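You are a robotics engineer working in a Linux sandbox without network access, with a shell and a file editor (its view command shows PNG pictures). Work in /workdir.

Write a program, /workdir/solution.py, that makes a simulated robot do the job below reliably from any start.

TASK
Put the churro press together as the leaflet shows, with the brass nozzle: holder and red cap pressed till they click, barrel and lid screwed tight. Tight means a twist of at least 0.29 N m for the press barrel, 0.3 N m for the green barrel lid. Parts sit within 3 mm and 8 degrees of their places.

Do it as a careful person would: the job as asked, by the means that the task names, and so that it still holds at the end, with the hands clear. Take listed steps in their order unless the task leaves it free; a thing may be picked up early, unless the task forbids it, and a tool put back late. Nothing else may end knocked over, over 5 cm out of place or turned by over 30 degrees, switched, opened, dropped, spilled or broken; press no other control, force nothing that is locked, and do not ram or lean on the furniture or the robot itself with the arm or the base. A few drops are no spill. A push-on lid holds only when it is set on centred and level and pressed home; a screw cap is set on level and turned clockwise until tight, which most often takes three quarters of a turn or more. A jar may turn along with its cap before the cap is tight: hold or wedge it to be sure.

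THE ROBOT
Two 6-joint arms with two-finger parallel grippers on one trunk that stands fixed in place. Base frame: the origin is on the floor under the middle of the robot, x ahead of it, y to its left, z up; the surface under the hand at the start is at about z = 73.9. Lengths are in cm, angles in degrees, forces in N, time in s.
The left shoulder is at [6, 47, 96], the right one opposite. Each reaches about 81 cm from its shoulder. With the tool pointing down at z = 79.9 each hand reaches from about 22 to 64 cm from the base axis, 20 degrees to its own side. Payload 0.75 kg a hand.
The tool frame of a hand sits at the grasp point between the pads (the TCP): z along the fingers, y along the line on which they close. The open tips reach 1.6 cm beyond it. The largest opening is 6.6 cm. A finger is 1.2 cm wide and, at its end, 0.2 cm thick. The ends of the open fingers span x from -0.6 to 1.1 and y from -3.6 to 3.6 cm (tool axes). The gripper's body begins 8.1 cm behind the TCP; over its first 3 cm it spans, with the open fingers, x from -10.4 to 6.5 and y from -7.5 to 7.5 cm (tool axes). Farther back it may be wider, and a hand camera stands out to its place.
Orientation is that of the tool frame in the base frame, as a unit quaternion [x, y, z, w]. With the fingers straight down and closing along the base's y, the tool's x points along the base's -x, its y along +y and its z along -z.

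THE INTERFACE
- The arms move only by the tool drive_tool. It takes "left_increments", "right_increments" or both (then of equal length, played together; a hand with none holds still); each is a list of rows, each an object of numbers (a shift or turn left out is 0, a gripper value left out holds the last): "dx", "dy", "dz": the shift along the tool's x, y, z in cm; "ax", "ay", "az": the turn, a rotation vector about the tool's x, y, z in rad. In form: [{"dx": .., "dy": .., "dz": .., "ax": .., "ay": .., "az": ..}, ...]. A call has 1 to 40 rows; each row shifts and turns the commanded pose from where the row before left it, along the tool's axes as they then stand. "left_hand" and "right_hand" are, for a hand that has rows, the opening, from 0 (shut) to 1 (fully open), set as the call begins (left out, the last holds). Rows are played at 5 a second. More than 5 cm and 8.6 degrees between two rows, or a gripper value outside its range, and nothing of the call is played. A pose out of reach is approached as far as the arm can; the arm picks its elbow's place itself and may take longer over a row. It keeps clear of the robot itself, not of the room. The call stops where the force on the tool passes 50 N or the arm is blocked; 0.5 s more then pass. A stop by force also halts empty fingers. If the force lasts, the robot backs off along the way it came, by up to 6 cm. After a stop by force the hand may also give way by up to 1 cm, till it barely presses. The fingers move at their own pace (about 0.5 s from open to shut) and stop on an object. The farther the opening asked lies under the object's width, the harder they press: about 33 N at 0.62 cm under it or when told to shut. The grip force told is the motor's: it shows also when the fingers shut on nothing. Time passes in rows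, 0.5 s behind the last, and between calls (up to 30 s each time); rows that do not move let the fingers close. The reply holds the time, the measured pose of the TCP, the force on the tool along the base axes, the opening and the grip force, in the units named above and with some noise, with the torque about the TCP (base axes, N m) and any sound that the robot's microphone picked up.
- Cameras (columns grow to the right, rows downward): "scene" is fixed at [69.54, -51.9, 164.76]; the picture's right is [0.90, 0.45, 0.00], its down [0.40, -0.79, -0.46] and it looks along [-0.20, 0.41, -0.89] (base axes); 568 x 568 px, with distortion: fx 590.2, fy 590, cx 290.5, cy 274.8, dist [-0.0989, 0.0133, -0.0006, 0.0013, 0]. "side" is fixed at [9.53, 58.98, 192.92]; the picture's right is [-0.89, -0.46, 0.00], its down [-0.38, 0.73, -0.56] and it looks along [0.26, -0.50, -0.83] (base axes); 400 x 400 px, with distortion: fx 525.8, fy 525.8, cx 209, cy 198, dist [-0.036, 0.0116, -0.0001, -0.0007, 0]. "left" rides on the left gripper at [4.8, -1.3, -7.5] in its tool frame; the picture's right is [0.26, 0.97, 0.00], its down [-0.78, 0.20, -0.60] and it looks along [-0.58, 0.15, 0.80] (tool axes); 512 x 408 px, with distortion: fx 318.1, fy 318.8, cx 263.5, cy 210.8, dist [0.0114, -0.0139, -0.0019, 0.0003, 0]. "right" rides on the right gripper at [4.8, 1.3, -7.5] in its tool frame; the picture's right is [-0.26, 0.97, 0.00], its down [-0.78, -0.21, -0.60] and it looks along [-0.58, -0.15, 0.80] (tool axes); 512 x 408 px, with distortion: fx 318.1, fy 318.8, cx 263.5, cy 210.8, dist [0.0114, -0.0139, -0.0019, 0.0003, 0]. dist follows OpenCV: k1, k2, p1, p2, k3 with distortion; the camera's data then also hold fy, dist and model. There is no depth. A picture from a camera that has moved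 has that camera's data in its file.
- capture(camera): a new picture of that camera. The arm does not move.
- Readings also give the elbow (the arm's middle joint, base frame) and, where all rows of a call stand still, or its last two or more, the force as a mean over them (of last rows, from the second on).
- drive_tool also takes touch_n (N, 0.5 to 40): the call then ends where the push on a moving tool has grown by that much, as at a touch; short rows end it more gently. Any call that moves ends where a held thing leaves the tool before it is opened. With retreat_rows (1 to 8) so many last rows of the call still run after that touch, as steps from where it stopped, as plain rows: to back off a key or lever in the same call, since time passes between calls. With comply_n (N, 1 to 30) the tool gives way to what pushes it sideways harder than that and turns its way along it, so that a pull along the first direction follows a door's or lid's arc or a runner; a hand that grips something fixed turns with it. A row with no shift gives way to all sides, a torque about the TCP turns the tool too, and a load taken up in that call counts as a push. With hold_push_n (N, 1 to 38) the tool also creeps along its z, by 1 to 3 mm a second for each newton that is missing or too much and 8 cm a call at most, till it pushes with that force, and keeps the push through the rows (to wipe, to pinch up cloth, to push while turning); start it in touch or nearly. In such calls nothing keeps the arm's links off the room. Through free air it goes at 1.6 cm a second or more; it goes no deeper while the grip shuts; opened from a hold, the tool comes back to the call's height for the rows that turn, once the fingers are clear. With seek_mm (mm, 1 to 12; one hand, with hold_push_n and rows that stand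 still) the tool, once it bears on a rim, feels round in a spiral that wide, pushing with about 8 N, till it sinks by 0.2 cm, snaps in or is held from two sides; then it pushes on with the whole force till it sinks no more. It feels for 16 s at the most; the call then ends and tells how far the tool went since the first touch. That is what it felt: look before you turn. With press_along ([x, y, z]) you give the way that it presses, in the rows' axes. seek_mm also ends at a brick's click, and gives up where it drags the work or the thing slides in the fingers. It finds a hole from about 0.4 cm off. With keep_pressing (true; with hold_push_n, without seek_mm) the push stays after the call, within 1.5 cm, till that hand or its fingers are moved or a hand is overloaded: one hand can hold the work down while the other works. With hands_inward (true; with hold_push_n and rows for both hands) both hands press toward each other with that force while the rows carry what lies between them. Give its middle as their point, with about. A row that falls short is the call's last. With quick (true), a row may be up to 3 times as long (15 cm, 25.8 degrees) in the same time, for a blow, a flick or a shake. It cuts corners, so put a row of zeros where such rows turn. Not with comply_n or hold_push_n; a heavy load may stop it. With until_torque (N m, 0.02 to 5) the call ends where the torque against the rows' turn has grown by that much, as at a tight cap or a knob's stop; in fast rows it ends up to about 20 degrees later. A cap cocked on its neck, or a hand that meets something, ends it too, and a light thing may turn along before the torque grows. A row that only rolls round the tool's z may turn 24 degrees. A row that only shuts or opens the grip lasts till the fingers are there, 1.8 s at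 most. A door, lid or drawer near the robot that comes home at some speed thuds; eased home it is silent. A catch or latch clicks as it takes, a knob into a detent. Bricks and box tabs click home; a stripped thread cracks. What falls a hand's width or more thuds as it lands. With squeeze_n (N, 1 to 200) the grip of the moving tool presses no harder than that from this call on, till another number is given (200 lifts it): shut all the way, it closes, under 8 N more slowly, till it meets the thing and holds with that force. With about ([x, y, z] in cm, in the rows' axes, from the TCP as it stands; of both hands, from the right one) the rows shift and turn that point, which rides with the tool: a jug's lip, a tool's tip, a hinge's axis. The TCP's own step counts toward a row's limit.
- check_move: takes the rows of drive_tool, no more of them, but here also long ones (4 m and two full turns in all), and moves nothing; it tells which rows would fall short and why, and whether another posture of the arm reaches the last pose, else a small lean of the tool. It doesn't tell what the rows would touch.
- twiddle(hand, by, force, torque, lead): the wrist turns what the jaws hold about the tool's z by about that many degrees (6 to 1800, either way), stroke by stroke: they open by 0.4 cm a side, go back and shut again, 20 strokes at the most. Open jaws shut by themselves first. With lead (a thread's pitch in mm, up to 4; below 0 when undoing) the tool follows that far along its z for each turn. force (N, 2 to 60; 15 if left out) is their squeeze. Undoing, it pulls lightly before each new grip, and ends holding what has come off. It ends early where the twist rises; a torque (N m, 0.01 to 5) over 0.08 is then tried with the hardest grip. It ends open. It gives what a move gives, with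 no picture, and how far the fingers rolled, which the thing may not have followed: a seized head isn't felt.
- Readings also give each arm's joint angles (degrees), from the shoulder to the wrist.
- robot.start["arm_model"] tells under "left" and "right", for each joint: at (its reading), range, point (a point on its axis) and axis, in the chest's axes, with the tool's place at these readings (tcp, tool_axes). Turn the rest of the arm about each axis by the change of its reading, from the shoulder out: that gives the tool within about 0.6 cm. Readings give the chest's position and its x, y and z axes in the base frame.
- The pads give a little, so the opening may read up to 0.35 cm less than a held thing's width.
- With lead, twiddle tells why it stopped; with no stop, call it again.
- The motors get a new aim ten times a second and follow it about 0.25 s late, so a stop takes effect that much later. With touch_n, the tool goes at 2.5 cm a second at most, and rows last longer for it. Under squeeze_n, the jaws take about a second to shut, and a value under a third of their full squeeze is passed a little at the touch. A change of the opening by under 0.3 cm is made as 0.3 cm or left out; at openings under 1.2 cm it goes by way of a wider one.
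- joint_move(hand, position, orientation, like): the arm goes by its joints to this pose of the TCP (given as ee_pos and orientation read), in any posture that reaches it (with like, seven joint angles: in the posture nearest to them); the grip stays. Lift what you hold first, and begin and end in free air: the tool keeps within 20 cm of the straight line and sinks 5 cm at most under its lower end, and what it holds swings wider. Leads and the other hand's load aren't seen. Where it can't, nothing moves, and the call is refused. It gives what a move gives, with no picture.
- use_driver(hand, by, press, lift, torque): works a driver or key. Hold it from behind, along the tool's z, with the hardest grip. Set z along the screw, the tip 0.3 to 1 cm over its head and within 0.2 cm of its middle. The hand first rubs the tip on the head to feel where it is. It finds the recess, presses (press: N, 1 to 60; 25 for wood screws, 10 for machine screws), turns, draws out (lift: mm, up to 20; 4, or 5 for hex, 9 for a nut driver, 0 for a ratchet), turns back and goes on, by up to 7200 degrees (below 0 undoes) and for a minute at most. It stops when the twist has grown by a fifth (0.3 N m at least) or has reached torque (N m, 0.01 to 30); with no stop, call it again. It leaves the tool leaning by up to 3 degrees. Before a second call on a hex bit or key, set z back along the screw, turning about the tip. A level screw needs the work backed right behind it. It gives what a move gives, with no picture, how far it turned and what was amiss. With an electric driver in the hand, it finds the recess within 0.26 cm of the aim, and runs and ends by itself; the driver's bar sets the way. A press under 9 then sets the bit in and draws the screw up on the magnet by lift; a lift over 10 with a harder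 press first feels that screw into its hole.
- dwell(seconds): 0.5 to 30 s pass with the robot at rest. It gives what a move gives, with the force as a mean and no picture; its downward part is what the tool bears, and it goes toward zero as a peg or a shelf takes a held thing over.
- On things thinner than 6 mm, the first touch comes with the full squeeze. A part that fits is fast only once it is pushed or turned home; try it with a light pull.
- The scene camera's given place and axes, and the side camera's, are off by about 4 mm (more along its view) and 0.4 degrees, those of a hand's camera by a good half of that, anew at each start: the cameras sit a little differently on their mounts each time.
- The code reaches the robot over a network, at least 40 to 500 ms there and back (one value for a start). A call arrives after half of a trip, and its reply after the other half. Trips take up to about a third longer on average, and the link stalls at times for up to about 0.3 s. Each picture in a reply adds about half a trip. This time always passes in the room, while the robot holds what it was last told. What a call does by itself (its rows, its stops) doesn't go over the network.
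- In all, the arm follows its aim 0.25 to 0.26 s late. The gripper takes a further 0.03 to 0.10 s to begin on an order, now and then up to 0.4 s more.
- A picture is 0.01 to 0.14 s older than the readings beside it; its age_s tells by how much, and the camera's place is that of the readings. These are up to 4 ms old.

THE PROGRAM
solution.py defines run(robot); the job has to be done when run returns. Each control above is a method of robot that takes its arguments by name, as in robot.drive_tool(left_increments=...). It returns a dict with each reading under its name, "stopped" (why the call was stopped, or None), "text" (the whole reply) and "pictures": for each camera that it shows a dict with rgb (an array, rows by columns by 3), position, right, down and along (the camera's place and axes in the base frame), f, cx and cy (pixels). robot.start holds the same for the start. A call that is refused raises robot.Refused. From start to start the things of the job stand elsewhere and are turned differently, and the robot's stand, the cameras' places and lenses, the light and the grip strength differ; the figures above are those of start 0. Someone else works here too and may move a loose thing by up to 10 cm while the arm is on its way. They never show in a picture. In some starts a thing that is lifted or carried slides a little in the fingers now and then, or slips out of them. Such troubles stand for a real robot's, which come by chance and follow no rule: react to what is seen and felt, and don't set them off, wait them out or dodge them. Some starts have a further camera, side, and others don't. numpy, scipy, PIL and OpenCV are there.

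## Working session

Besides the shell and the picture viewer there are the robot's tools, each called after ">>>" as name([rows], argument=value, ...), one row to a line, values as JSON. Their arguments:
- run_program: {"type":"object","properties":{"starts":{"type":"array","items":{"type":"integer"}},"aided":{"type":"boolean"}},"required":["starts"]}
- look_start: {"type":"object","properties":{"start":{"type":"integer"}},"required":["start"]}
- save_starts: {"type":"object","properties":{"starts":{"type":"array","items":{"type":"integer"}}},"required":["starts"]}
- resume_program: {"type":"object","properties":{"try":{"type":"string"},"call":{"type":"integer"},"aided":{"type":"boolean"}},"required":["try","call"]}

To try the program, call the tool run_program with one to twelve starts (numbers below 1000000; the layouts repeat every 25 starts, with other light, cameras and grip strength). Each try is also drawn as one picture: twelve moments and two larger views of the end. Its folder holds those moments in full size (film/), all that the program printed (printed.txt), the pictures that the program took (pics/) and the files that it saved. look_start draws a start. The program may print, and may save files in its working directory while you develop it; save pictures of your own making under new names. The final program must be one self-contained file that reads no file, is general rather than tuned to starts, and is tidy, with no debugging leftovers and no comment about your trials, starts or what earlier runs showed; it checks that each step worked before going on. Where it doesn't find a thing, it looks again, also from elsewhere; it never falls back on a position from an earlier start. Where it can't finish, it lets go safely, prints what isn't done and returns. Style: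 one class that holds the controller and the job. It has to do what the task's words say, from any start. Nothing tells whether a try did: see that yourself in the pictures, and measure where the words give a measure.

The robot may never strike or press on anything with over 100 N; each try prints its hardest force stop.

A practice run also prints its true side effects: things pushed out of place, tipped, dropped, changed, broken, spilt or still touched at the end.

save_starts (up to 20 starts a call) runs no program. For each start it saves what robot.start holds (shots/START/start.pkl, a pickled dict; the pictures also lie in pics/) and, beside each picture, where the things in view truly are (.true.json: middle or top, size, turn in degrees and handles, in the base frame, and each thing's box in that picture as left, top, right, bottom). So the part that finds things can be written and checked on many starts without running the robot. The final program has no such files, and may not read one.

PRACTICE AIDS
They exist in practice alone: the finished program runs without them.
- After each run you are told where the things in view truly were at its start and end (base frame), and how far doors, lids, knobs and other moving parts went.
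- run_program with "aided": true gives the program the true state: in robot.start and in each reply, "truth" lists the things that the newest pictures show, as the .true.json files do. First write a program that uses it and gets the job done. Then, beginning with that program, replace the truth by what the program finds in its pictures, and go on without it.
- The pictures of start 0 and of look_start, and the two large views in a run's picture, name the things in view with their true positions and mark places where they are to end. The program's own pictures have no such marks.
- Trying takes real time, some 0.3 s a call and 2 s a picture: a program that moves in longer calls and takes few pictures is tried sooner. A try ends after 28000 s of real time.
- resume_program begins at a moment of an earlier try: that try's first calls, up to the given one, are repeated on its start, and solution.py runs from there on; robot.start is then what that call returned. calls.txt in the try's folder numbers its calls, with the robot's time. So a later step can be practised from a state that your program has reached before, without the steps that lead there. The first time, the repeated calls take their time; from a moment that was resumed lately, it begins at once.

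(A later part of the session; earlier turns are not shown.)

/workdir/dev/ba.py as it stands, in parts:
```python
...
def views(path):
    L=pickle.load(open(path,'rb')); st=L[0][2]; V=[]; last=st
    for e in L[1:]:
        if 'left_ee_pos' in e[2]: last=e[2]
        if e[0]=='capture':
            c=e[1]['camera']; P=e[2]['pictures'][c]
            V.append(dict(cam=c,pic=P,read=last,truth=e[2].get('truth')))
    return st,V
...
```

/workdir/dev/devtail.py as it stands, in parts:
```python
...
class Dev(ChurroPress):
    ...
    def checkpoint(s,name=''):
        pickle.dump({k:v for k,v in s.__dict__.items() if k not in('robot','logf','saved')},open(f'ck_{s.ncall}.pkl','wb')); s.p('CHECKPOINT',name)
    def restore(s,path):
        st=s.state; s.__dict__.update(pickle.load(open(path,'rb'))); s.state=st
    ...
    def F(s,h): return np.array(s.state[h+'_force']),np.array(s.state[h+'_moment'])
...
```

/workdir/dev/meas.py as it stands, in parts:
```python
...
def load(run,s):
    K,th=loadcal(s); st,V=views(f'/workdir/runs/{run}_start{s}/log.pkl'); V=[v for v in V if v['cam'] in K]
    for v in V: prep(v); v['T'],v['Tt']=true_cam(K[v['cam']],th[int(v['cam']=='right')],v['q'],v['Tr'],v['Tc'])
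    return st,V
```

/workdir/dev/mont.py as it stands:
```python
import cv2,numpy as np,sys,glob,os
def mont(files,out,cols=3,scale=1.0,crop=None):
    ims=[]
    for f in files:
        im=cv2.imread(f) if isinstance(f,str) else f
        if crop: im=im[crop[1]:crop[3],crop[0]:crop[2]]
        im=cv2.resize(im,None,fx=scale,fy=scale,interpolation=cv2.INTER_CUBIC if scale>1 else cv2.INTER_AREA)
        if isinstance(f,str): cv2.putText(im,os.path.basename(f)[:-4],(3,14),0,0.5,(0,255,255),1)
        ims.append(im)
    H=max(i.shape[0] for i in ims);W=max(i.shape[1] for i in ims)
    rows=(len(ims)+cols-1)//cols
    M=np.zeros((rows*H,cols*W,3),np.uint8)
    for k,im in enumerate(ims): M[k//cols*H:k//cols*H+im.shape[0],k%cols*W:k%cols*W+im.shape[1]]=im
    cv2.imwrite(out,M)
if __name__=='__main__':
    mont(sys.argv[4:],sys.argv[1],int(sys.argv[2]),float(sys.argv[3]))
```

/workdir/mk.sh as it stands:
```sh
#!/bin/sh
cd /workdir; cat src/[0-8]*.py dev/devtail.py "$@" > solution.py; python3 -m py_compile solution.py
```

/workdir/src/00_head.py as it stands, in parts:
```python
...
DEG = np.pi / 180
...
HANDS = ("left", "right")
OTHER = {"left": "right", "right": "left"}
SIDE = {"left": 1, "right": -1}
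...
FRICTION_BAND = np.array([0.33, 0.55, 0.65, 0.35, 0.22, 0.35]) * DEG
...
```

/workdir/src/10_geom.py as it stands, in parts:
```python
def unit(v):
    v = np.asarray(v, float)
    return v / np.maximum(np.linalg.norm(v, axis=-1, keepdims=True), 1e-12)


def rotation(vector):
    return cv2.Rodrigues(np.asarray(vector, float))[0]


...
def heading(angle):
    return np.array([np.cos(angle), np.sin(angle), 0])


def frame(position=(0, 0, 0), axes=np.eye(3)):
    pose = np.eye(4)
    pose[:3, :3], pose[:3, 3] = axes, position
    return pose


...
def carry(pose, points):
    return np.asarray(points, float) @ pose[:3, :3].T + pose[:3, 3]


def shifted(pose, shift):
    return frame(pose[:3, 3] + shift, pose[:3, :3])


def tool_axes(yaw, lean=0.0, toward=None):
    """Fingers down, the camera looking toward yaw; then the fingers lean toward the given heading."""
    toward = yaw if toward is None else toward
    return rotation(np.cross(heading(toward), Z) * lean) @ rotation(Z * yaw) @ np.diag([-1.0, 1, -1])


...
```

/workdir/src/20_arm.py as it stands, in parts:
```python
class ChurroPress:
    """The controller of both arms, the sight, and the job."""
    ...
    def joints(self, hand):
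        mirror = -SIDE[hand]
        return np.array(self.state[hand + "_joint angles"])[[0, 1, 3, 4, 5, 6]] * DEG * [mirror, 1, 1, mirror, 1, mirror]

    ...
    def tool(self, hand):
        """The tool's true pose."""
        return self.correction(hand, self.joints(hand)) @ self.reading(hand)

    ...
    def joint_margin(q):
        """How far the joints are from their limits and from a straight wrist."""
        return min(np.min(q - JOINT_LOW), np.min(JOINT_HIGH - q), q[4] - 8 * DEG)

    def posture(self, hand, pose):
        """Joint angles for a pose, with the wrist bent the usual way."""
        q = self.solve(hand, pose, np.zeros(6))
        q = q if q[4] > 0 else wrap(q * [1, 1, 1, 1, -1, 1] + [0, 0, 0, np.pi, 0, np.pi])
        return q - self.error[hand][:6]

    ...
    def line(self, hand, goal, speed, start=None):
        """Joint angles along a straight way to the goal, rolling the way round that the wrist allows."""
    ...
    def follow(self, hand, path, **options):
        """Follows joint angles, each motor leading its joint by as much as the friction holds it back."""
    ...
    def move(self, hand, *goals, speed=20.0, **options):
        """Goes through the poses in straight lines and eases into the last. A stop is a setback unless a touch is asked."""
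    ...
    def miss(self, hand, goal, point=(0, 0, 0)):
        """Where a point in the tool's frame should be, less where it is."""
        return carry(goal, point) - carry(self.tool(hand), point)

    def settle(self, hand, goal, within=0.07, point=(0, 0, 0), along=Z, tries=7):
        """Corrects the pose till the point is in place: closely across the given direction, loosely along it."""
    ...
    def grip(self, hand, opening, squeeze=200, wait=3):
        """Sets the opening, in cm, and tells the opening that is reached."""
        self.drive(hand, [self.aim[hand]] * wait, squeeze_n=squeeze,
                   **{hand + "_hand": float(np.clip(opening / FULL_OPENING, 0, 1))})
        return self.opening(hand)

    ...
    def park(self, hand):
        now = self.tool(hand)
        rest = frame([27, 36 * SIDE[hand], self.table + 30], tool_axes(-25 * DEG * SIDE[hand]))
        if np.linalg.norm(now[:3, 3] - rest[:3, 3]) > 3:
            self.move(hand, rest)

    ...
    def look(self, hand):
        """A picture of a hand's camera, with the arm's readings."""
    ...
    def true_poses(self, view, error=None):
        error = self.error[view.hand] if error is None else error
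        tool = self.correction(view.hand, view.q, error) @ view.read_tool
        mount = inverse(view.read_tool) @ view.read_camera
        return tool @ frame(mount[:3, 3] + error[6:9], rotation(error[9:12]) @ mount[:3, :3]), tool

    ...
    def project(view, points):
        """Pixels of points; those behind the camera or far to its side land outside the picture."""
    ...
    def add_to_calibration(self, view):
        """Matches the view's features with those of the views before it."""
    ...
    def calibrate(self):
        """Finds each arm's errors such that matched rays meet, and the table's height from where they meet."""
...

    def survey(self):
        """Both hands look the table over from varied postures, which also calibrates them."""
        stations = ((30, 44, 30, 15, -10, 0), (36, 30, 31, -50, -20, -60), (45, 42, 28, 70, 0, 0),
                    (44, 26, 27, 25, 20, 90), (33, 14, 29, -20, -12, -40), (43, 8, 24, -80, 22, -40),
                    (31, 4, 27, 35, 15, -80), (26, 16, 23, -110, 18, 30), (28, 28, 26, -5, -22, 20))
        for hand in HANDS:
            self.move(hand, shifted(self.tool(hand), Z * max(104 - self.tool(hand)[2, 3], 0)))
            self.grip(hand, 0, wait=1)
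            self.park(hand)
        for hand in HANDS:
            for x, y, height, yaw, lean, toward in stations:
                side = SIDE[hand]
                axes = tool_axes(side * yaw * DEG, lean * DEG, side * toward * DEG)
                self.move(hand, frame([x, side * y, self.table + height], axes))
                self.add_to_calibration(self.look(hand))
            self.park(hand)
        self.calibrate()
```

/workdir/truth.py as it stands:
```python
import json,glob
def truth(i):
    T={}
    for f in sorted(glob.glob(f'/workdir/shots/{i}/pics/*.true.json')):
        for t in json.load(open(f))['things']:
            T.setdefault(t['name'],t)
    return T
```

View /workdir/pics/a.png

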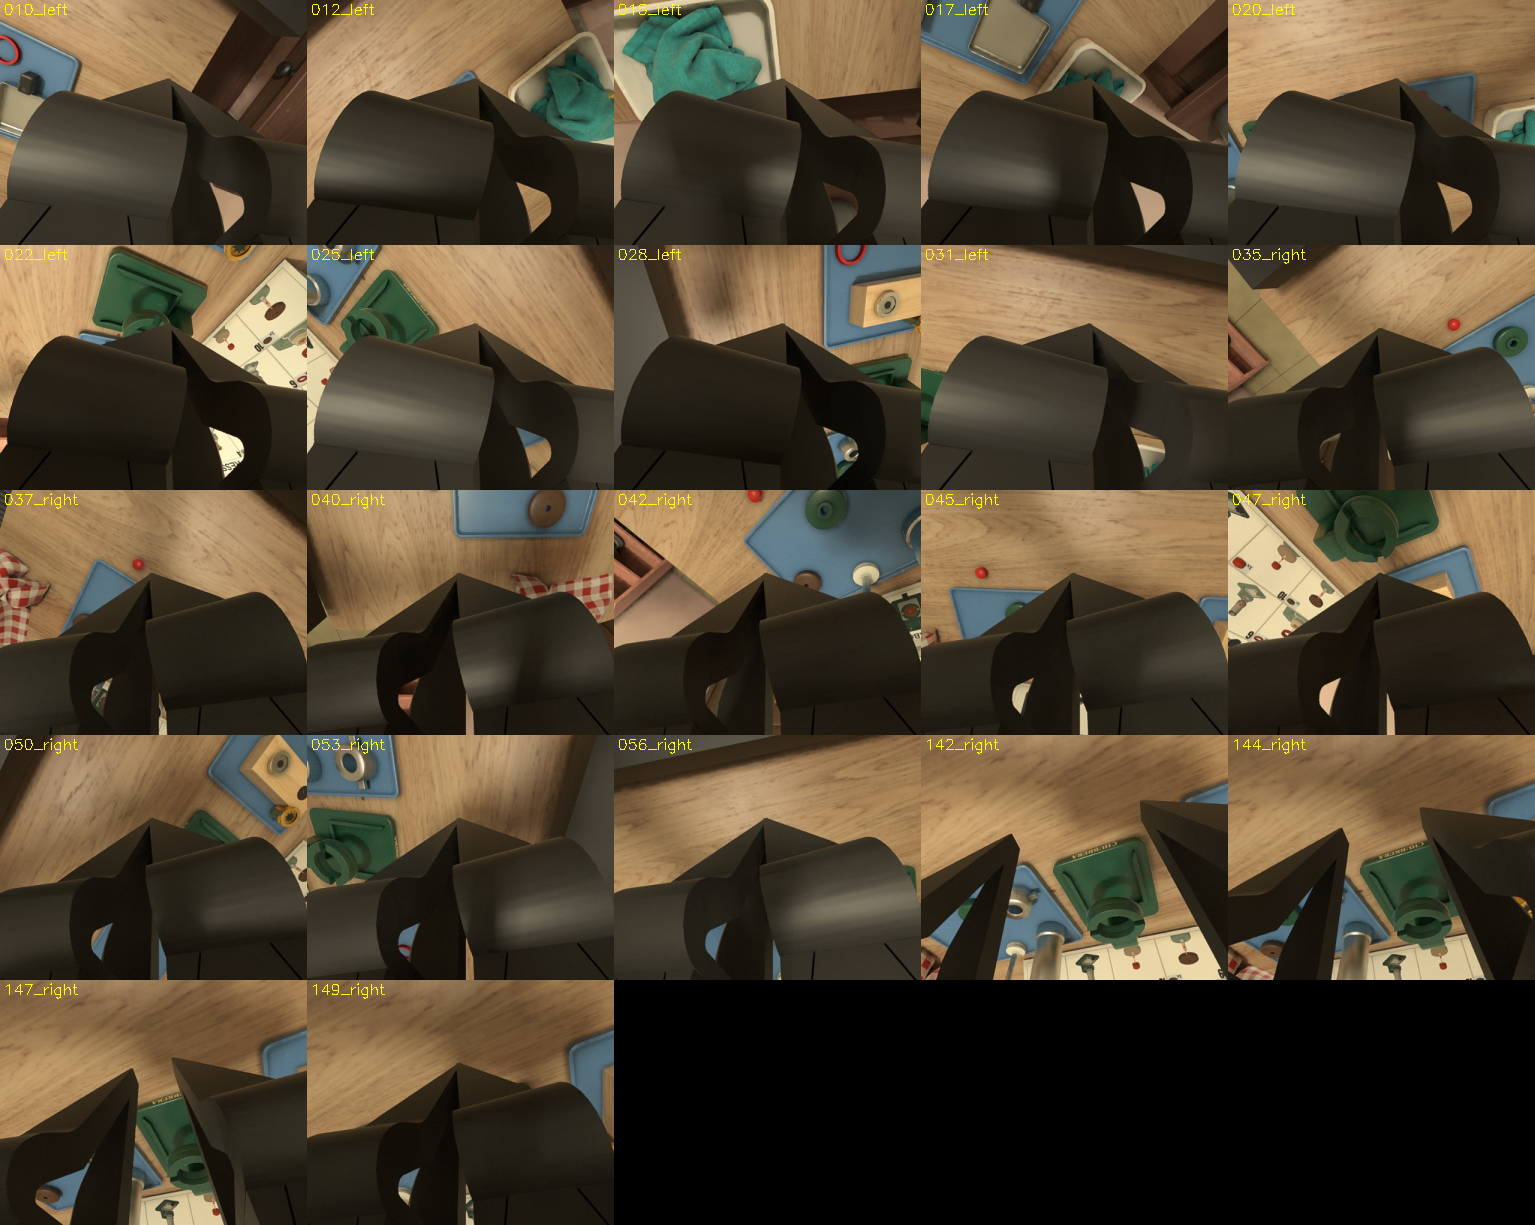

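```bash
cd /workdir; python3 - <<'E'
import re
s=open('src/20_arm.py').read()
i=s.index('    def survey(self):')
s=s[:i]+'''    def viewpoint(self, hand, target, distance, axes):
        """The tool's pose from which the camera has the target in the clear middle of its picture."""
        sight = unit([-0.36, 0.13 * SIDE[hand], 0.92])
        return frame(target - axes @ (np.array([4.8, -1.3 * SIDE[hand], -7.5]) + distance * sight), axes)

    def survey(self):
        """Both hands look the table over from varied postures, which also calibrates them."""
        stations = ((52, 42, 40, 10, 5, 0), (52, 36, 36, 65, -15, 90), (55, 34, 38, -55, 20, -80),
                    (56, 22, 36, 0, 15, -10), (50, 20, 33, -90, 0, 0), (54, 8, 38, -45, 22, -40),
                    (50, 0, 37, -5, 20, -70), (46, 12, 34, 40, 8, 20), (36, 2, 33, -105, 15, -70))
        for hand in HANDS:
            self.move(hand, shifted(self.tool(hand), Z * max(102 - self.tool(hand)[2, 3], 0)))
            self.park(hand)
        for hand in HANDS:
            for x, y, distance, yaw, lean, toward in stations:
                side = SIDE[hand]
                axes = tool_axes(side * yaw * DEG, lean * DEG, side * toward * DEG)
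                self.move(hand, self.viewpoint(hand, np.array([x, side * y, self.table + 2]), distance, axes))
                self.add_to_calibration(self.look(hand))
            self.park(hand)
        self.calibrate()
'''
open('src/20_arm.py','w').write(s)
E
cat > dev/off.py <<'E'
import sys,pickle,glob,numpy as np,cv2
sys.path.insert(0,'/workdir/dev')
exec(''.join(open(f).read() for f in sorted(glob.glob('/workdir/src/[0-8]*.py'))),globals())
from mont import mont
np.set_printoptions(precision=2,suppress=True,linewidth=200)
def offline(start=0):
    if not hasattr(ChurroPress,'start_job'): ChurroPress.start_job=lambda s:None
    return ChurroPress(SimpleNamespace(start=pickle.load(open(f'/workdir/shots/{start}/start.pkl','rb'))))
def lastrun(s,k=-1): return sorted(glob.glob(f'/workdir/runs/*_start{s}'))[k]
def loadviews(run):
    V,info=pickle.load(open(run+'/views.pkl','rb')); d=offline(); d.table=info['table']; d.error=info['error']; d.cloud=info['cloud']
    for v in V: v.camera,v.tool=d.true_poses(v)
    return d,V
def ortho(v,O,ex,ey,xr,yr,ppc=30,grid=1,gain=1.4):
    xs=np.arange(xr[0],xr[1],1/ppc);ys=np.arange(yr[1],yr[0],-1/ppc)
    uv=ChurroPress.project(v,np.array(O)+xs[None,:,None]*np.array(ex)+ys[:,None,None]*np.array(ey)).astype(np.float32)
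    im=cv2.remap(v.rgb[...,::-1],uv[...,0],uv[...,1],cv2.INTER_CUBIC); im=np.clip(255*(im/255.)**(1/gain),0,255).astype(np.uint8).copy()
    if grid:
        for x in np.arange(np.ceil(xr[0]),xr[1],grid):
            for y in np.arange(np.ceil(yr[0]),yr[1],grid):
                c=(int(round((x-xr[0])*ppc)),int(round((yr[1]-y)*ppc))); cv2.circle(im,c,2 if x==0 or y==0 else 1,(0,0,255) if x%5==0 or y%5==0 else(255,255,255),-1)
    return im
E
python3 - <<'E'
exec(open('/workdir/dev/off.py').read())
d=offline()
stations = ((52, 42, 40, 10, 5, 0), (52, 36, 36, 65, -15, 90), (55, 34, 38, -55, 20, -80),
                    (56, 22, 36, 0, 15, -10), (50, 20, 33, -90, 0, 0), (54, 8, 38, -45, 22, -40),
                    (50, 0, 37, -5, 20, -70), (46, 12, 34, 40, 8, 20), (36, 2, 33, -105, 15, -70))
for x,y,dist,yaw,lean,tw in stations:
    T=d.viewpoint('left',np.array([x,y,76]),dist,tool_axes(yaw*DEG,lean*DEG,tw*DEG)); q=d.posture('left',T); print(T[:3,3],q/DEG,d.joint_margin(q)/DEG)
E
cat > dev/e5.py <<'E'
def experiment(d):
    d.survey(); d.p('table',d.table,d.truth['green press stand']['foot_top_z'],{h:np.r_[e[:6]/DEG,e[6:9]] for h,e in d.error.items()},len(d.cloud)); d.checkpoint()
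    h='right'
    c,yaw,_=d.T('stand'); yaw+=np.pi/2; S=frame([c[0],c[1],d.table],rotation(Z*yaw))
    p=carry(S,np.array([-1,0,7.9])+3.15*heading(-45*DEG))
    G=frame(p,tool_axes(yaw+45*DEG,20*DEG))
    d.move(h,shifted(G,14*Z)); d.grip(h,3.2); d.move(h,shifted(G,-5*G[:3,2]),G,speed=6); d.settle(h,G); d.look(h); d.p(d.F(h))
    d.p('grip',d.grip(h,0,wait=5),d.state['right_grip_force'],d.T('stand'),d.F(h)); d.checkpoint()
    for z in(.5,1,2,3): d.move(h,shifted(G,z*Z),speed=2); d.p(z,d.miss(h,shifted(G,z*Z)),d.T('stand'),d.F(h))
    d.look(h)
    G2=shifted(G,-17*X)
    d.move(h,shifted(G2,3*Z),speed=6); d.p(d.T('stand'),d.F(h))
    d.move(h,G2,speed=2); d.p(d.T('stand'),d.F(h))
    d.grip(h,3.2); d.move(h,shifted(G2,-4*G[:3,2]),shifted(G2,14*Z)); d.grip(h,6.6); d.p(d.T('stand')); d.checkpoint()
E
./mk.sh dev/e5.py
```

```text
[ 40.64  36.47 104.55] [-17.75  -2.57  95.99   1.54  81.82 -27.91] 39.1767231062635
[ 51.61  34.09 103.16] [ -9.63  20.9   68.04 -14.79  88.54 -74.58] 32.46300927560975
[45.31 48.12 99.68] [ 11.63   7.17  95.48 -20.41  78.68  70.91] 42.31970948321817
[41.48 19.72 98.92] [-40.96   9.71  92.51   8.44  65.08 -43.67] 55.91963497915056
[46.99 27.12 98.97] [-25.87  19.74  76.53   0.    83.72  64.13] 37.279131079804614
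[37.7  17.94 98.12] [-43.05   1.92 105.82   1.48  50.3    1.23] 42.3020593415303
[ 38.05   5.78 100.91] [-49.51  20.01  74.72  -7.49  66.63 -42.67] 45.98856916651462
[39.21  3.67 98.83] [-55.35  40.64  42.23   7.77  95.05 -94.53] 25.231401831710148
[33.   15.   96.23] [-47.09   5.3  103.77  -6.88  57.26  60.94] 49.26121757692866
```

>>> run_program(starts=[0], aided=true)

```text
start 0: the program ran to its end; ended at 114 s after 56 calls; force stops 1, the hardest at 50 N; side effects: cp stand is still touched; picture: runs/008_start0/film.png
truly, at the start (base frame, cm): green press stand middle [51.1, -4.9, 78.3], turned -89.0 degrees; drip pan middle [51.0, 27.7, 75.9], turned -87.0 degrees; brass star nozzle middle [55.9, 10.4, 76.9], turned -100.0 degrees; red seal ring middle [42.8, 22.1, 75.0], turned -87.0 degrees; plunger middle [61.0, -28.7, 81.4], turned -77.0 degrees; wooden palm disc middle [57.3, -38.7, 75.3], turned -110.0 degrees; nozzle holder middle [47.0, -19.6, 76.2], turned -86.0 degrees; press barrel middle [57.9, -18.9, 80.3], turned -86.0 degrees; green barrel lid middle [47.6, -28.6, 75.6], turned -86.0 degrees; red end cap middle [39.5, -36.3, 74.7], turned -8.0 degrees; plain steel nozzle middle [47.1, 14.1, 77.1], turned -87.0 degrees; nozzle tray middle [49.7, 20.8, 76.2], turned -87.0 degrees; plunger tray middle [53.1, -28.7, 74.5], turned -86.0 degrees; red napkin middle [62.8, -56.5, 76.4], its own corners [[54.2, -50.7, 74.0], [55.4, -61.0, 74.0], [63.2, -66.1, 71.8], [73.3, -48.4, 74.0]], 29% lying open
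truly, at the end (base frame, cm): green press stand middle [50.2, -6.0, 78.3], turned -91.0 degrees; drip pan middle [51.0, 27.7, 75.9], turned -87.0 degrees; brass star nozzle middle [55.9, 10.4, 76.9], turned -100.0 degrees; red seal ring middle [42.8, 22.1, 75.0], turned -87.0 degrees; plunger middle [61.0, -28.7, 81.4], turned -77.0 degrees; wooden palm disc middle [57.3, -38.7, 75.3], turned -110.0 degrees; nozzle holder middle [47.0, -19.6, 76.2], turned -86.0 degrees; press barrel middle [57.9, -18.9, 80.3], turned -86.0 degrees; green barrel lid middle [47.6, -28.6, 75.6], turned -86.0 degrees; red end cap middle [39.5, -36.3, 74.7], turned -8.0 degrees; plunger tray middle [53.1, -28.7, 74.5], turned -86.0 degrees; plain steel nozzle middle [47.1, 14.1, 77.1], turned -87.0 degrees; churro press leaflet middle [77.1, -9.9, 87.2], turned -90.0 degrees; nozzle tray middle [49.7, 20.8, 76.2], turned -87.0 degrees; small teal t-shirt middle [57.9, 47.0, 77.7], its own corners (two of the hem, then the upper outer ends) [[51.3, 46.5, 74.5], [56.0, 47.1, 74.5], [61.7, 38.3, 75.2], [52.8, 51.8, 74.4]], the middle of its top edge [67.1, 45.3, 74.5], 18% lying open; white washing tub middle [57.8, 46.3, 76.4], turned -87.0 degrees
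Traceback (most recent call last):
  File "solution.py", line 480, in run
    try: experiment(d)
         ~~~~~~~~~~^^^
  File "solution.py", line 494, in experiment
    d.move(h,shifted(G2,3*Z),speed=6); d.p(d.T('stand'),d.F(h))
    ~~~~~~^^^^^^^^^^^^^^^^^^^^^^^^^^^
  File "solution.py", line 272, in move
    raise Setback(f"the {hand} arm stopped: {stopped}")
<run_path>.Setback: the right arm stopped: stopped in row 4 (right hand): the force on the tool passed its limit at 50 N (the readings are from after the stop); the commanded pose is now the measured one
```

```bash
cd /workdir; R=$(ls -d runs/*_start0 | tail -1); cat $R/dev.txt; python3 dev/mont.py pics/a.png 5 0.6 $(ls $R/pics/*.png | tail -n +5)
```

```text
[42 90s] table 73.94 [73.9, 82.6] {'left': array([ 0.38, -0.1 ,  0.14, -1.76, -0.11, -0.52, -0.48, -0.21,  0.2 ]), 'right': array([-1.1 , -0.21,  0.18,  2.59,  1.2 ,  0.3 , -0.16, -0.05,  0.22])} 2346
[42 90s] CHECKPOINT 
[49 103s] (array([-3.9, -3.5, -3.3]), array([ 0.06, -0.11,  0.08]))
[50 105s] grip 1.4 32.9 (array([51.1, -4.8, 78.3]), -1.5533430342749532, 0) (array([-0.4, -0.3,  0.4]), array([0.  , 0.06, 0.12]))
[50 105s] CHECKPOINT 
[51 106s] 0.5 [ 0.34 -0.27  0.51] (array([51.1, -4.8, 78.3]), -1.5533430342749532, 0) (array([-5.1, -3.4, -7. ]), array([ 0.04, -0.15,  0.18]))
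[52 108s] 1 [0.45 0.02 0.99] (array([51. , -5.1, 78.3]), -1.5707963267948966, 0) (array([ -4.5,  -2.2, -10.9]), array([-0.11, -0.02,  0.17]))
[53 110s] 2 [0.66 0.31 2.  ] (array([50.8, -5.3, 78.3]), -1.6057029118347832, 0) (array([  1. ,   3.6, -15.5]), array([-0.04,  0.02, -0.16]))
[54 112s] 3 [0.74 0.54 2.95] (array([50.7, -5.6, 78.3]), -1.5882496193148399, 0) (array([  8.4,   8.9, -25. ]), array([ 0.01, -0.14,  0.02]))
[56 114s]    >> drive_tool {} ['stops so far: 1, the hardest at 50 N', 'stopped in row 4 (right hand): the force on the tool passed its limit at 50 N (the readings are from after the stop); the commanded pose is now the measured one']
[56 114s] Traceback (most recent call last):
  File "solution.py", line 480, in run
    try: experiment(d)
         ~~~~~~~~~~^^^
  File "solution.py", line 494, in experiment
    d.move(h,shifted(G2,3*Z),speed=6); d.p(d.T('stand'),d.F(h))
    ~~~~~~^^^^^^^^^^^^^^^^^^^^^^^^^^^
  File "solution.py", line 272, in move
    raise Setback(f"the {hand} arm stopped: {stopped}")
<run_path>.Setback: the right arm stopped: stopped in row 4 (right hand): the force on the tool passed its limit at 50 N (the readings are from after the stop); the commanded pose is now the measured one
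```

View /workdir/pics/a.png

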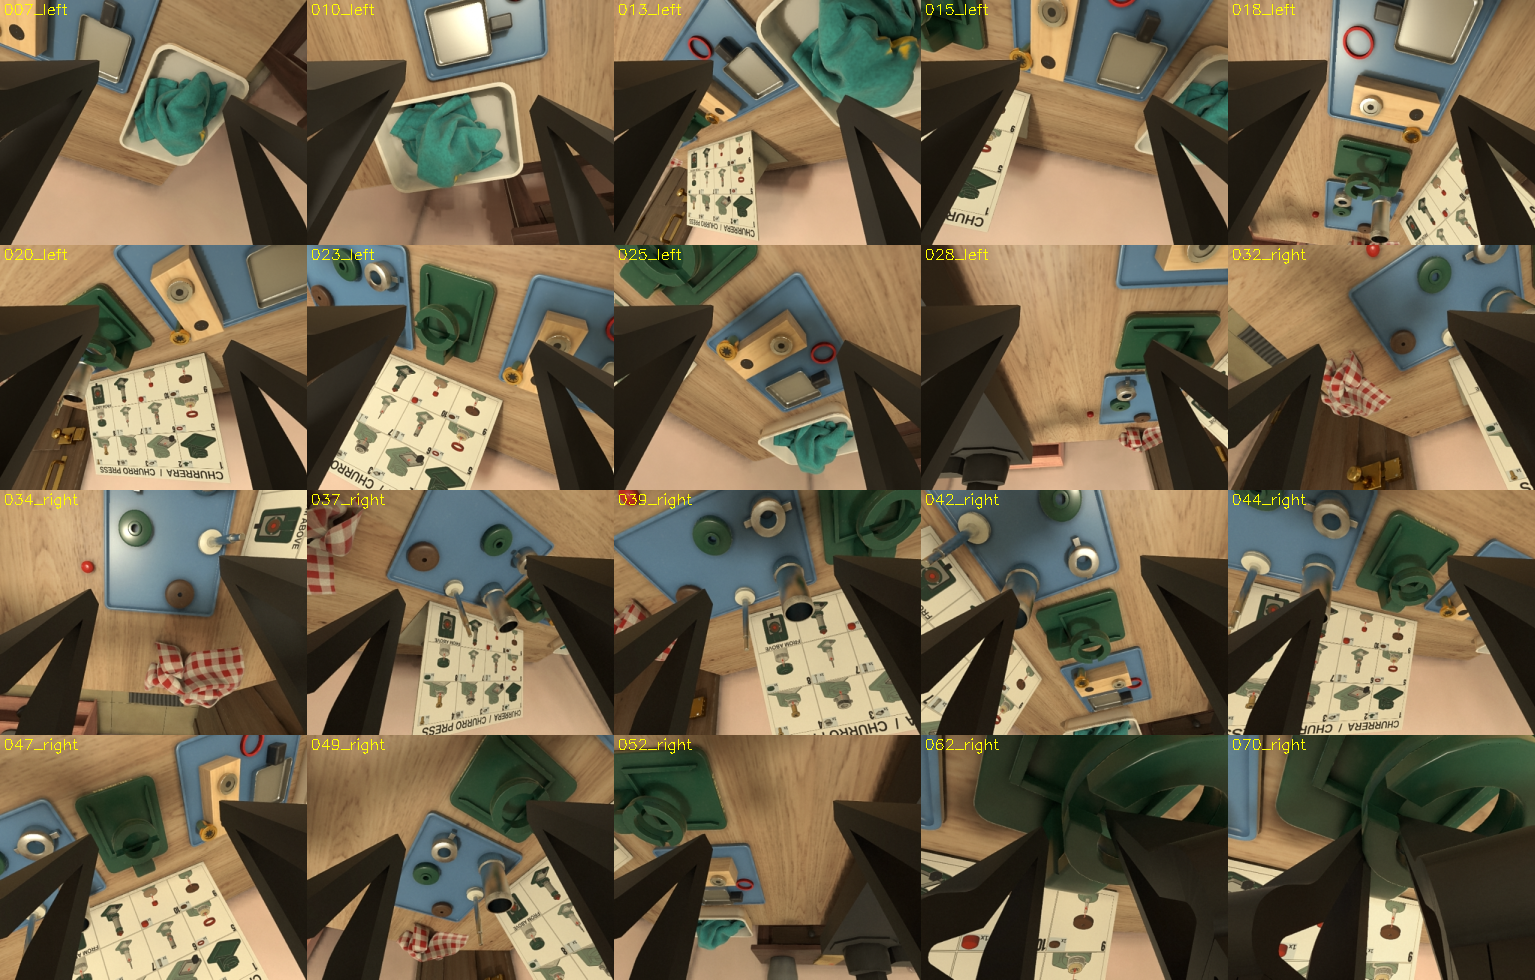

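```bash
cd /workdir; cat > dev/e6.py <<'E'
def experiment(d):
    d.restore('/workdir/runs/008_start0/ck_50.pkl'); h='right'
    G=d.tool(h)
    for x in np.arange(1,19,1.):
        H=shifted(G,-x*X+.5*Z); 
        s=d.follow(h,d.line(h,H,1.5)); d.lag[h][:]=np.stack([np.zeros(6), FRICTION_BAND], 1)
        d.p(x,d.miss(h,H),d.T('stand')[0],d.T('stand')[1]/DEG,*d.F(h),d.joints(h)/DEG)
        if s: break
    G=d.tool(h)
    d.move(h,G)
    d.grip(h,3.2); d.move(h,shifted(G,-4*G[:3,2]),shifted(G,14*Z)); d.grip(h,6.6); d.p(d.T('stand')); d.checkpoint()
E
./mk.sh dev/e6.py
```

```text
(no output)
```

>>> resume_program(try="runs/008_start0", call=50, aided=true)

```text
start 0: the program ran to its end; ended at 181 s after 22 calls; force stops 0; side effects: none; picture: runs/009_start0/film.png
truly, at the start (base frame, cm): green press stand middle [51.1, -4.9, 78.3], turned -89.0 degrees; drip pan middle [51.0, 27.7, 75.9], turned -87.0 degrees; brass star nozzle middle [55.9, 10.4, 76.9], turned -100.0 degrees; red seal ring middle [42.8, 22.1, 75.0], turned -87.0 degrees; plunger middle [61.0, -28.7, 81.4], turned -77.0 degrees; wooden palm disc middle [57.3, -38.7, 75.3], turned -110.0 degrees; nozzle holder middle [47.0, -19.6, 76.2], turned -86.0 degrees; press barrel middle [57.9, -18.9, 80.3], turned -86.0 degrees; green barrel lid middle [47.6, -28.6, 75.6], turned -86.0 degrees; red end cap middle [39.5, -36.3, 74.7], turned -8.0 degrees; plain steel nozzle middle [47.1, 14.1, 77.1], turned -87.0 degrees; nozzle tray middle [49.7, 20.8, 76.2], turned -87.0 degrees; plunger tray middle [53.1, -28.7, 74.5], turned -86.0 degrees; red napkin middle [62.8, -56.5, 76.4], its own corners [[54.2, -50.7, 74.0], [55.4, -61.0, 74.0], [63.2, -66.1, 71.8],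 [73.3, -48.4, 74.0]], 29% lying open
truly, at the end (base frame, cm): green press stand middle [37.3, -7.3, 78.3], turned -92.0 degrees; drip pan middle [51.0, 27.7, 75.9], turned -87.0 degrees; brass star nozzle middle [55.9, 10.4, 76.9], turned -100.0 degrees; red seal ring middle [42.8, 22.1, 75.0], turned -87.0 degrees; plunger middle [61.0, -28.9, 81.4], turned -77.0 degrees; wooden palm disc middle [57.4, -38.9, 75.3], turned -109.0 degrees; nozzle holder middle [46.9, -19.9, 76.2], turned -86.0 degrees; press barrel middle [57.9, -19.1, 80.3], turned -86.0 degrees; green barrel lid middle [47.6, -28.9, 75.6], turned -86.0 degrees; red end cap middle [39.5, -36.3, 74.7], turned -8.0 degrees; plain steel nozzle middle [47.1, 14.1, 77.1], turned -87.0 degrees; plunger tray middle [53.1, -29.0, 74.5], turned -86.0 degrees; nozzle tray middle [49.7, 20.8, 76.2], turned -87.0 degrees; churro press leaflet middle [77.1, -9.9, 87.2], turned -90.0 degrees; small teal t-shirt middle [57.9, 47.0, 77.7], its own corners (two of the hem, then the upper outer ends) [[51.3, 46.5, 74.5], [56.0, 47.1, 74.5], [61.7, 38.3, 75.2], [52.8, 51.8, 74.4]], the middle of its top edge [67.1, 45.3, 74.5], 18% lying open; white washing tub middle [57.8, 46.3, 76.4], turned -87.0 degrees
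```

```bash
cd /workdir; R=$(ls -d runs/* | tail -1); echo $R; cat $R/dev.txt
```

```text
runs/009_start0
[51 107s] 1.0 [-0.76  0.22  0.5 ] [51.  -5.  78.3] -90.0 [20.2 15.8 -1.4] [0.05 0.08 0.17] [41.7 47.5 65.  -0.4 45.7 -6.4]
[52 109s] 2.0 [-1.25  0.62  0.53] [50.5 -5.3 78.3] -91.0 [21.5 15.9  0.2] [-0.19  0.01 -0.12] [41.9 46.1 67.5 -1.2 44.5 -5.6]
[53 112s] 3.0 [-1.61  1.03  0.53] [49.9 -5.7 78.3] -91.0 [22.5 14.5 -0.3] [ 0.12 -0.15 -0.09] [42.  44.6 70.6 -1.3 42.9 -4.4]
[54 115s] 4.0 [-1.81  1.44  0.54] [49.1 -6.1 78.3] -91.0 [21.9 13.   0.2] [ 0.07 -0.25 -0.13] [42.3 43.1 73.4 -1.6 41.9 -4.1]
[55 118s] 5.0 [-2.17  1.77  0.54] [48.5 -6.4 78.3] -91.0 [21.6 11.2 -0.3] [-0.31  0.12 -0.18] [42.7 41.8 76.  -2.2 40.6 -2.6]
[56 121s] 6.0 [-2.44  2.03  0.51] [47.8 -6.7 78.3] -91.0 [22.8 10.8 -0.3] [-0.32  0.1  -0.21] [43.1 40.4 78.5 -3.1 39.4 -1.7]
[57 125s] 7.0 [-2.81  2.26  0.52] [47.2 -6.9 78.3] -92.0 [20.8  7.3 -1.8] [ 0.2  -0.42 -0.06] [43.5 39.5 80.3 -3.5 38.9 -0.5]
[58 129s] 8.0 [-2.99  2.45  0.53] [46.3 -7.1 78.3] -91.0 [19.5  6.4 -1.3] [ 0.14 -0.58 -0.13] [44.  38.2 82.8 -3.7 37.6  0.1]
[59 133s] 9.0 [-2.96  2.59  0.49] [45.4 -7.2 78.3] -92.0 [20.6  6.2 -0.4] [-0.41 -0.33 -0.39] [44.8 36.8 85.3 -4.5 36.5  2.1]
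[60 137s] 10.0 [-3.24  2.65  0.47] [44.6 -7.3 78.3] -92.0 [19.2  5.2 -1.3] [ 0.27 -0.37 -0.06] [45.3 35.9 87.1 -4.9 35.8  2.8]
[61 142s] 11.0 [-3.49  2.76  0.46] [43.9 -7.4 78.3] -92.0 [19.7  2.7 -1.2] [-0.04 -0.09 -0.06] [46.  34.8 89.  -6.  34.7  4.8]
[62 146s] 12.0 [-3.58  2.81  0.47] [43.  -7.4 78.3] -92.0 [21.3  3.7 -1.1] [-0.18 -0.13 -0.19] [46.8 33.8 91.  -6.7 33.9  5.9]
[63 151s] 13.0 [-3.69  2.88  0.48] [42.1 -7.5 78.3] -92.0 [21.9  4.1 -0.2] [-0.14 -0.21 -0.03] [47.6 32.7 93.  -7.5 32.9  8. ]
[64 156s] 14.0 [-3.41  2.81  0.47] [40.8 -7.4 78.3] -92.0 [20.   6.2  0.4] [-0.35 -0.11 -0.19] [48.8 31.7 94.7 -8.2 33.   9.2]
[65 160s] 15.0 [-3.56  2.84  0.46] [40.  -7.5 78.3] -92.0 [20.9  4.1 -0.2] [-0.13 -0.07 -0.05] [49.6 30.7 96.7 -8.7 31.7 10.6]
[66 165s] 16.0 [-3.63  2.75  0.45] [39.1 -7.4 78.3] -92.0 [19.7  4.2  0.1] [-0.11 -0.19 -0.04] [50.6 29.9 98.2 -9.5 31.2 12.9]
[67 169s] 17.0 [-3.66  2.73  0.44] [38.1 -7.3 78.3] -92.0 [19.5  3.3  0.3] [-0.25 -0.09 -0.22] [ 51.7  29.1  99.5 -10.4  31.   14.2]
[68 174s] 18.0 [-3.88  2.71  0.43] [37.3 -7.3 78.3] -92.0 [20.4  1.2 -0.2] [ 0.04 -0.03  0.03] [ 52.6  28.3 101.1 -11.7  30.1  16.3]
[72 181s] (array([37.3, -7.3, 78.3]), -1.6057029118347832, 0)
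[72 181s] CHECKPOINT 
```

```bash
cd /workdir; python3 - <<'E'
exec(open('/workdir/dev/off.py').read())
from truth import truth
def fixed(s,c):
    P=pickle.load(open(f'/workdir/shots/{s}/start.pkl','rb'))['pictures'][c]
    return SimpleNamespace(rgb=P['rgb'],camera=frame(P['position'],np.c_[P['right'],P['down'],P['along']]),lens=np.array([[P['f'],0,P['cx']],[0,P['fy'],P['cy']],[0,0,1]]),distortion=np.array(P['dist']))
ims=[]
for s,c in((7,'scene'),(6,'scene'),(22,'scene'),(3,'scene'),(11,'scene'),(35,'scene')):
    v=fixed(s,c); z=truth(s)['green press stand']['foot_top_z'][0]
    im=ortho(v,[0,0,z],-Y,X,(-70,70),(0,90),4,grid=10); ims.append(im); print(s,v.camera[:3,3])
mont(ims,'pics/a.png',3)
E
```

```text
7 [ 77.33 -54.24 143.18]
6 [ 80.1  -59.03 151.59]
22 [ 57.3  -52.77 153.27]
3 [ 55.64  66.   149.48]
11 [ 70.49  49.24 163.5 ]
35 [ 73.86  59.67 151.17]
```

View /workdir/pics/a.png

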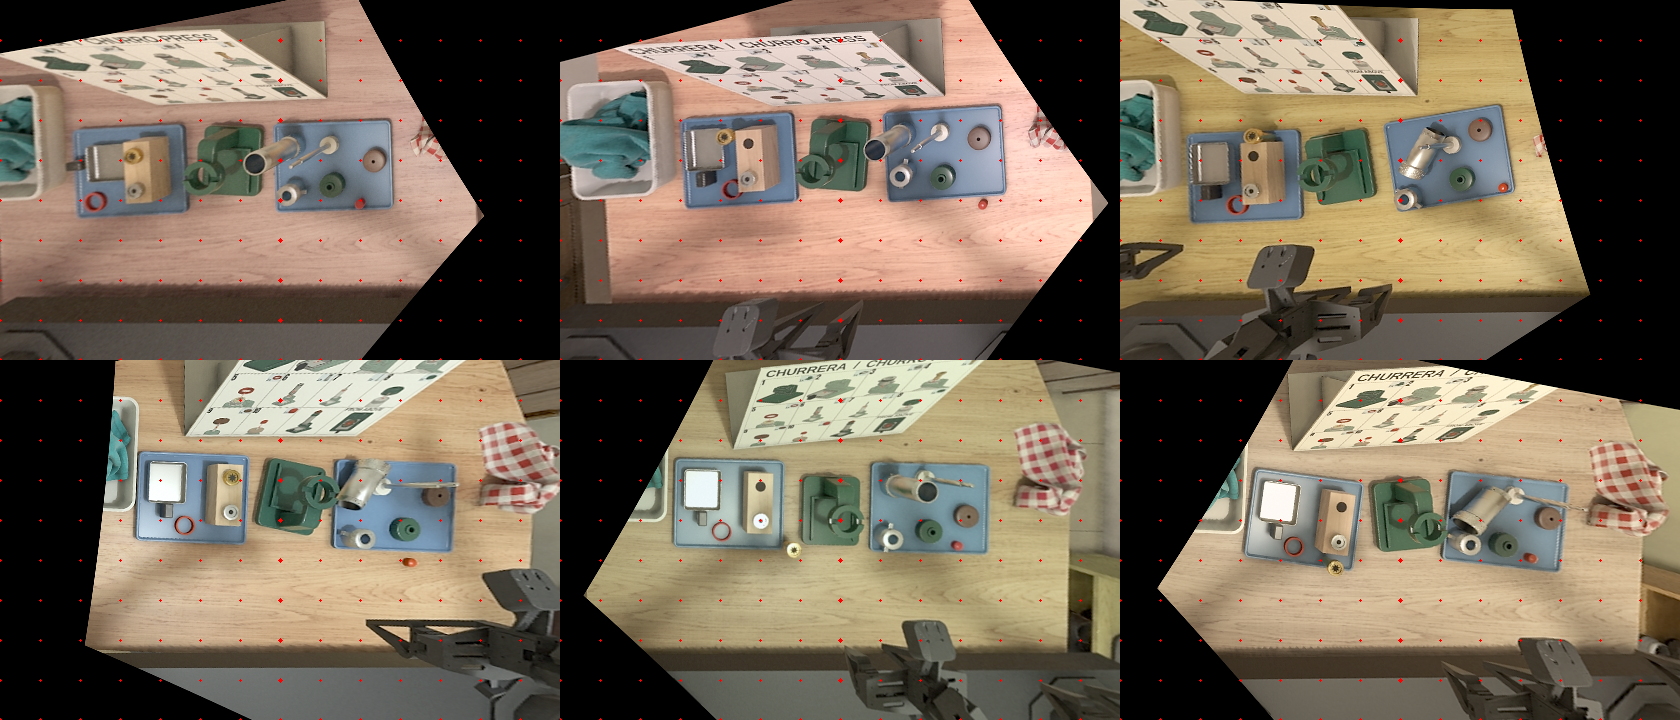

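```bash
cd /workdir; tail -2 runs/009_start0/calls.txt; cat > dev/e7.py <<'E'
def experiment(d):
    d.restore('/workdir/runs/009_start0/ck_72.pkl')
    for h in HANDS: d.lag[h][:]=np.stack([np.zeros(6), FRICTION_BAND], 1); d.lag_doubt[h][:,0,0]=1e-4
    t=d.table
    S=d.T('stand')[0]*[1,1,0]+t*Z
    def see(h,target,dist,axes,tag,via=True):
        G=d.viewpoint(h,np.array(target),dist,axes)
        if via: d.move(h,shifted(d.tool(h),max(0,t+22-d.tool(h)[2,3])*Z),shifted(G,max(0,t+22-G[2,3])*Z),G)
        else: d.move(h,G)
        d.tag=tag; d.look(h)
    see('right',S+4*Z,24,tool_axes(90*DEG,45*DEG),'stand')
    see('right',S+4*Z,22,tool_axes(30*DEG,10*DEG),'stand')
    see('right',S+8*Z-X,15,tool_axes(60*DEG,-15*DEG),'stand')
    see('right',S+1*Z-4*X,22,tool_axes(0*DEG,0*DEG),'stand')
    see('right',[17,-25,t+3],25,tool_axes(150*DEG,0*DEG),'platform')
    see('right',[17,-25,t+3],25,tool_axes(110*DEG,10*DEG),'platform')
    d.move('right',shifted(d.tool('right'),8*Z)); d.park('right')
    see('left',S+4*Z,26,tool_axes(-90*DEG,45*DEG),'stand')
    see('left',S+4*Z,22,tool_axes(-50*DEG,25*DEG),'stand')
    P=d.T('pan')[0]
    see('left',P,17,tool_axes(0,-20*DEG),'pan'); see('left',P,22,tool_axes(-90*DEG,30*DEG),'pan'); see('left',P,20,tool_axes(0,25*DEG),'pan')
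    d.move('left',shifted(d.tool('left'),15*Z)); d.park('left'); d.checkpoint()
    for name,h,dz,yaw,lean in(('holder','right',1.6,90,0),('lid','right',.5,0,0),('disc','right',.8,10,0),('end cap','right',.9,0,0),('press barrel','right',4,28,22),('plunger','right',4,20,22),('brass','left',2.2,-20,20),('seal','left',1.1,0,0)):
        o=OTHER[h]; s=SIDE[h]
        c=np.array(d.truth['plunger']['centre']) if name=='plunger' else d.T(name)[0]
        G=frame(c+dz*Z,tool_axes(yaw*DEG,lean*DEG)); up=shifted(G,[-5,0,max(t+24-G[2,3],8)])
        d.move(h,up,shifted(G,-4*G[:3,2]+2*Z)); d.settle(h,shifted(G,-4*G[:3,2]+2*Z),.15); d.tag=name+' above'; d.look(h)
        d.move(h,G,speed=3); d.settle(h,G,.1); w=d.grip(h,0,3 if name=='seal' else 200,8); d.p(name,'width',w,d.state[h+'_grip_force'])
        d.move(h,shifted(G,3*Z),speed=5); d.move(h,shifted(up,4*Z),speed=12)
        C=np.array([33,0,t+(33 if dz==4 else 27)])
        H=frame(C,tool_axes(0,lean*DEG,0)); d.move(h,H,speed=12); d.tag=name+' held'; d.look(h); d.p(d.tool(h)[:3,3],d.T(name) if name!='plunger' else d.truth['plunger'])
        see(o,C-dz*Z,25 if dz==4 else 16,tool_axes(s*90*DEG,62*DEG),name+' side',False)
        d.move(h,frame(C,rotation(-s*X*60*DEG)@H[:3,:3]),speed=12); 
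        see(o,C+rotation(-s*X*60*DEG)@(-Z*(2*dz+1 if dz==4 else dz)),17,tool_axes(s*90*DEG,62*DEG),name+' under',False)
        d.park(o); d.move(h,H,shifted(up,4*Z),shifted(G,3*Z),speed=12); d.move(h,shifted(G,.1*Z),speed=2); d.grip(h,6.6); d.move(h,shifted(G,-4*G[:3,2]+2*Z),up); d.park(h)
E
./mk.sh dev/e7.py
```

```text
71 179.0 s drive_tool
72 180.6 s drive_tool
```

>>> resume_program(try="runs/009_start0", call=72, aided=true)

```text
start 0: the program ran to its end; ended at 318 s after 61 calls; force stops 1, the hardest at 50 N; side effects: cp lid is still touched; picture: runs/010_start0/film.png
truly, at the start (base frame, cm): green press stand middle [51.1, -4.9, 78.3], turned -89.0 degrees; drip pan middle [51.0, 27.7, 75.9], turned -87.0 degrees; brass star nozzle middle [55.9, 10.4, 76.9], turned -100.0 degrees; red seal ring middle [42.8, 22.1, 75.0], turned -87.0 degrees; plunger middle [61.0, -28.7, 81.4], turned -77.0 degrees; wooden palm disc middle [57.3, -38.7, 75.3], turned -110.0 degrees; nozzle holder middle [47.0, -19.6, 76.2], turned -86.0 degrees; press barrel middle [57.9, -18.9, 80.3], turned -86.0 degrees; green barrel lid middle [47.6, -28.6, 75.6], turned -86.0 degrees; red end cap middle [39.5, -36.3, 74.7], turned -8.0 degrees; plain steel nozzle middle [47.1, 14.1, 77.1], turned -87.0 degrees; nozzle tray middle [49.7, 20.8, 76.2], turned -87.0 degrees; plunger tray middle [53.1, -28.7, 74.5], turned -86.0 degrees; red napkin middle [62.8, -56.5, 76.4], its own corners [[54.2, -50.7, 74.0], [55.4, -61.0, 74.0], [63.2, -66.1, 71.8], [73.3, -48.4, 74.0]], 29% lying open
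truly, at the end (base frame, cm): green press stand middle [37.3, -7.3, 78.3], turned -92.0 degrees; drip pan middle [51.0, 27.7, 75.9], turned -87.0 degrees; brass star nozzle middle [55.9, 10.4, 76.9], turned -100.0 degrees; red seal ring middle [42.8, 22.1, 75.0], turned -87.0 degrees; plunger middle [61.1, -28.9, 81.4], turned -77.0 degrees; wooden palm disc middle [57.4, -38.9, 75.3], turned -109.0 degrees; nozzle holder middle [47.2, -20.0, 76.2], turned -83.0 degrees; press barrel middle [58.0, -19.1, 80.3], turned -86.0 degrees; green barrel lid middle [50.5, -33.5, 75.6], turned -86.0 degrees; red end cap middle [39.5, -36.3, 74.7], turned -8.0 degrees; plunger tray middle [53.2, -29.0, 74.5], turned -86.0 degrees; red napkin middle [62.8, -56.5, 76.4], its own corners [[54.2, -50.7, 74.0], [55.4, -61.0, 74.0], [63.2, -66.1, 71.8], [73.3, -48.4, 74.0]], 29% lying open; churro press leaflet middle [77.1, -9.9, 87.2], turned -90.0 degrees; plain steel nozzle middle [47.1, 14.1, 77.1], turned -87.0 degrees; nozzle tray middle [49.7, 20.8, 76.2], turned -87.0 degrees; small teal t-shirt middle [57.9, 47.0, 77.7], its own corners (two of the hem, then the upper outer ends) [[51.3, 46.5, 74.5], [56.0, 47.1, 74.5], [61.7, 38.3, 75.2], [52.8, 51.8, 74.4]], the middle of its top edge [67.1, 45.3, 74.5], 18% lying open
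Traceback (most recent call last):
  File "solution.py", line 480, in run
    try: experiment(d)
         ~~~~~~~~~~^^^
  File "solution.py", line 510, in experiment
    d.move(h,G,speed=3); d.settle(h,G,.1); w=d.grip(h,0,3 if name=='seal' else 200,8); d.p(name,'width',w,d.state[h+'_grip_force'])
                         ~~~~~~~~^^^^^^^^
  File "solution.py", line 286, in settle
    self.move(hand, goal, speed=1.5)
    ~~~~~~~~~^^^^^^^^^^^^^^^^^^^^^^^
  File "solution.py", line 272, in move
    raise Setback(f"the {hand} arm stopped: {stopped}")
<run_path>.Setback: the right arm stopped: stopped in row 7 (right hand): the force on the tool passed its limit at 50 N (the readings are from after the stop); the commanded pose is now the measured one
```

```bash
cd /workdir; R=$(ls -d runs/* | tail -1); echo $R; cat $R/dev.txt; ls $R/pics/*.png | wc -l
```

```text
runs/010_start0
[98 244s] CHECKPOINT 
[112 265s] holder width 4.7 33.2
[116 274s] [ 33.24  -0.01 100.66] (array([33.4,  0. , 99.1]), -3.0543261909900767, 1)
[133 318s]    >> drive_tool {} ['stops so far: 1, the hardest at 50 N', 'stopped in row 7 (right hand): the force on the tool passed its limit at 50 N (the readings are from after the stop); the commanded pose is now the measured one']
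[133 318s] Traceback (most recent call last):
  File "solution.py", line 480, in run
    try: experiment(d)
         ~~~~~~~~~~^^^
  File "solution.py", line 510, in experiment
    d.move(h,G,speed=3); d.settle(h,G,.1); w=d.grip(h,0,3 if name=='seal' else 200,8); d.p(name,'width',w,d.state[h+'_grip_force'])
                         ~~~~~~~~^^^^^^^^
  File "solution.py", line 286, in settle
    self.move(hand, goal, speed=1.5)
    ~~~~~~~~~^^^^^^^^^^^^^^^^^^^^^^^
  File "solution.py", line 272, in move
    raise Setback(f"the {hand} arm stopped: {stopped}")
<run_path>.Setback: the right arm stopped: stopped in row 7 (right hand): the force on the tool passed its limit at 50 N (the readings are from after the stop); the commanded pose is now the measured one

16
```

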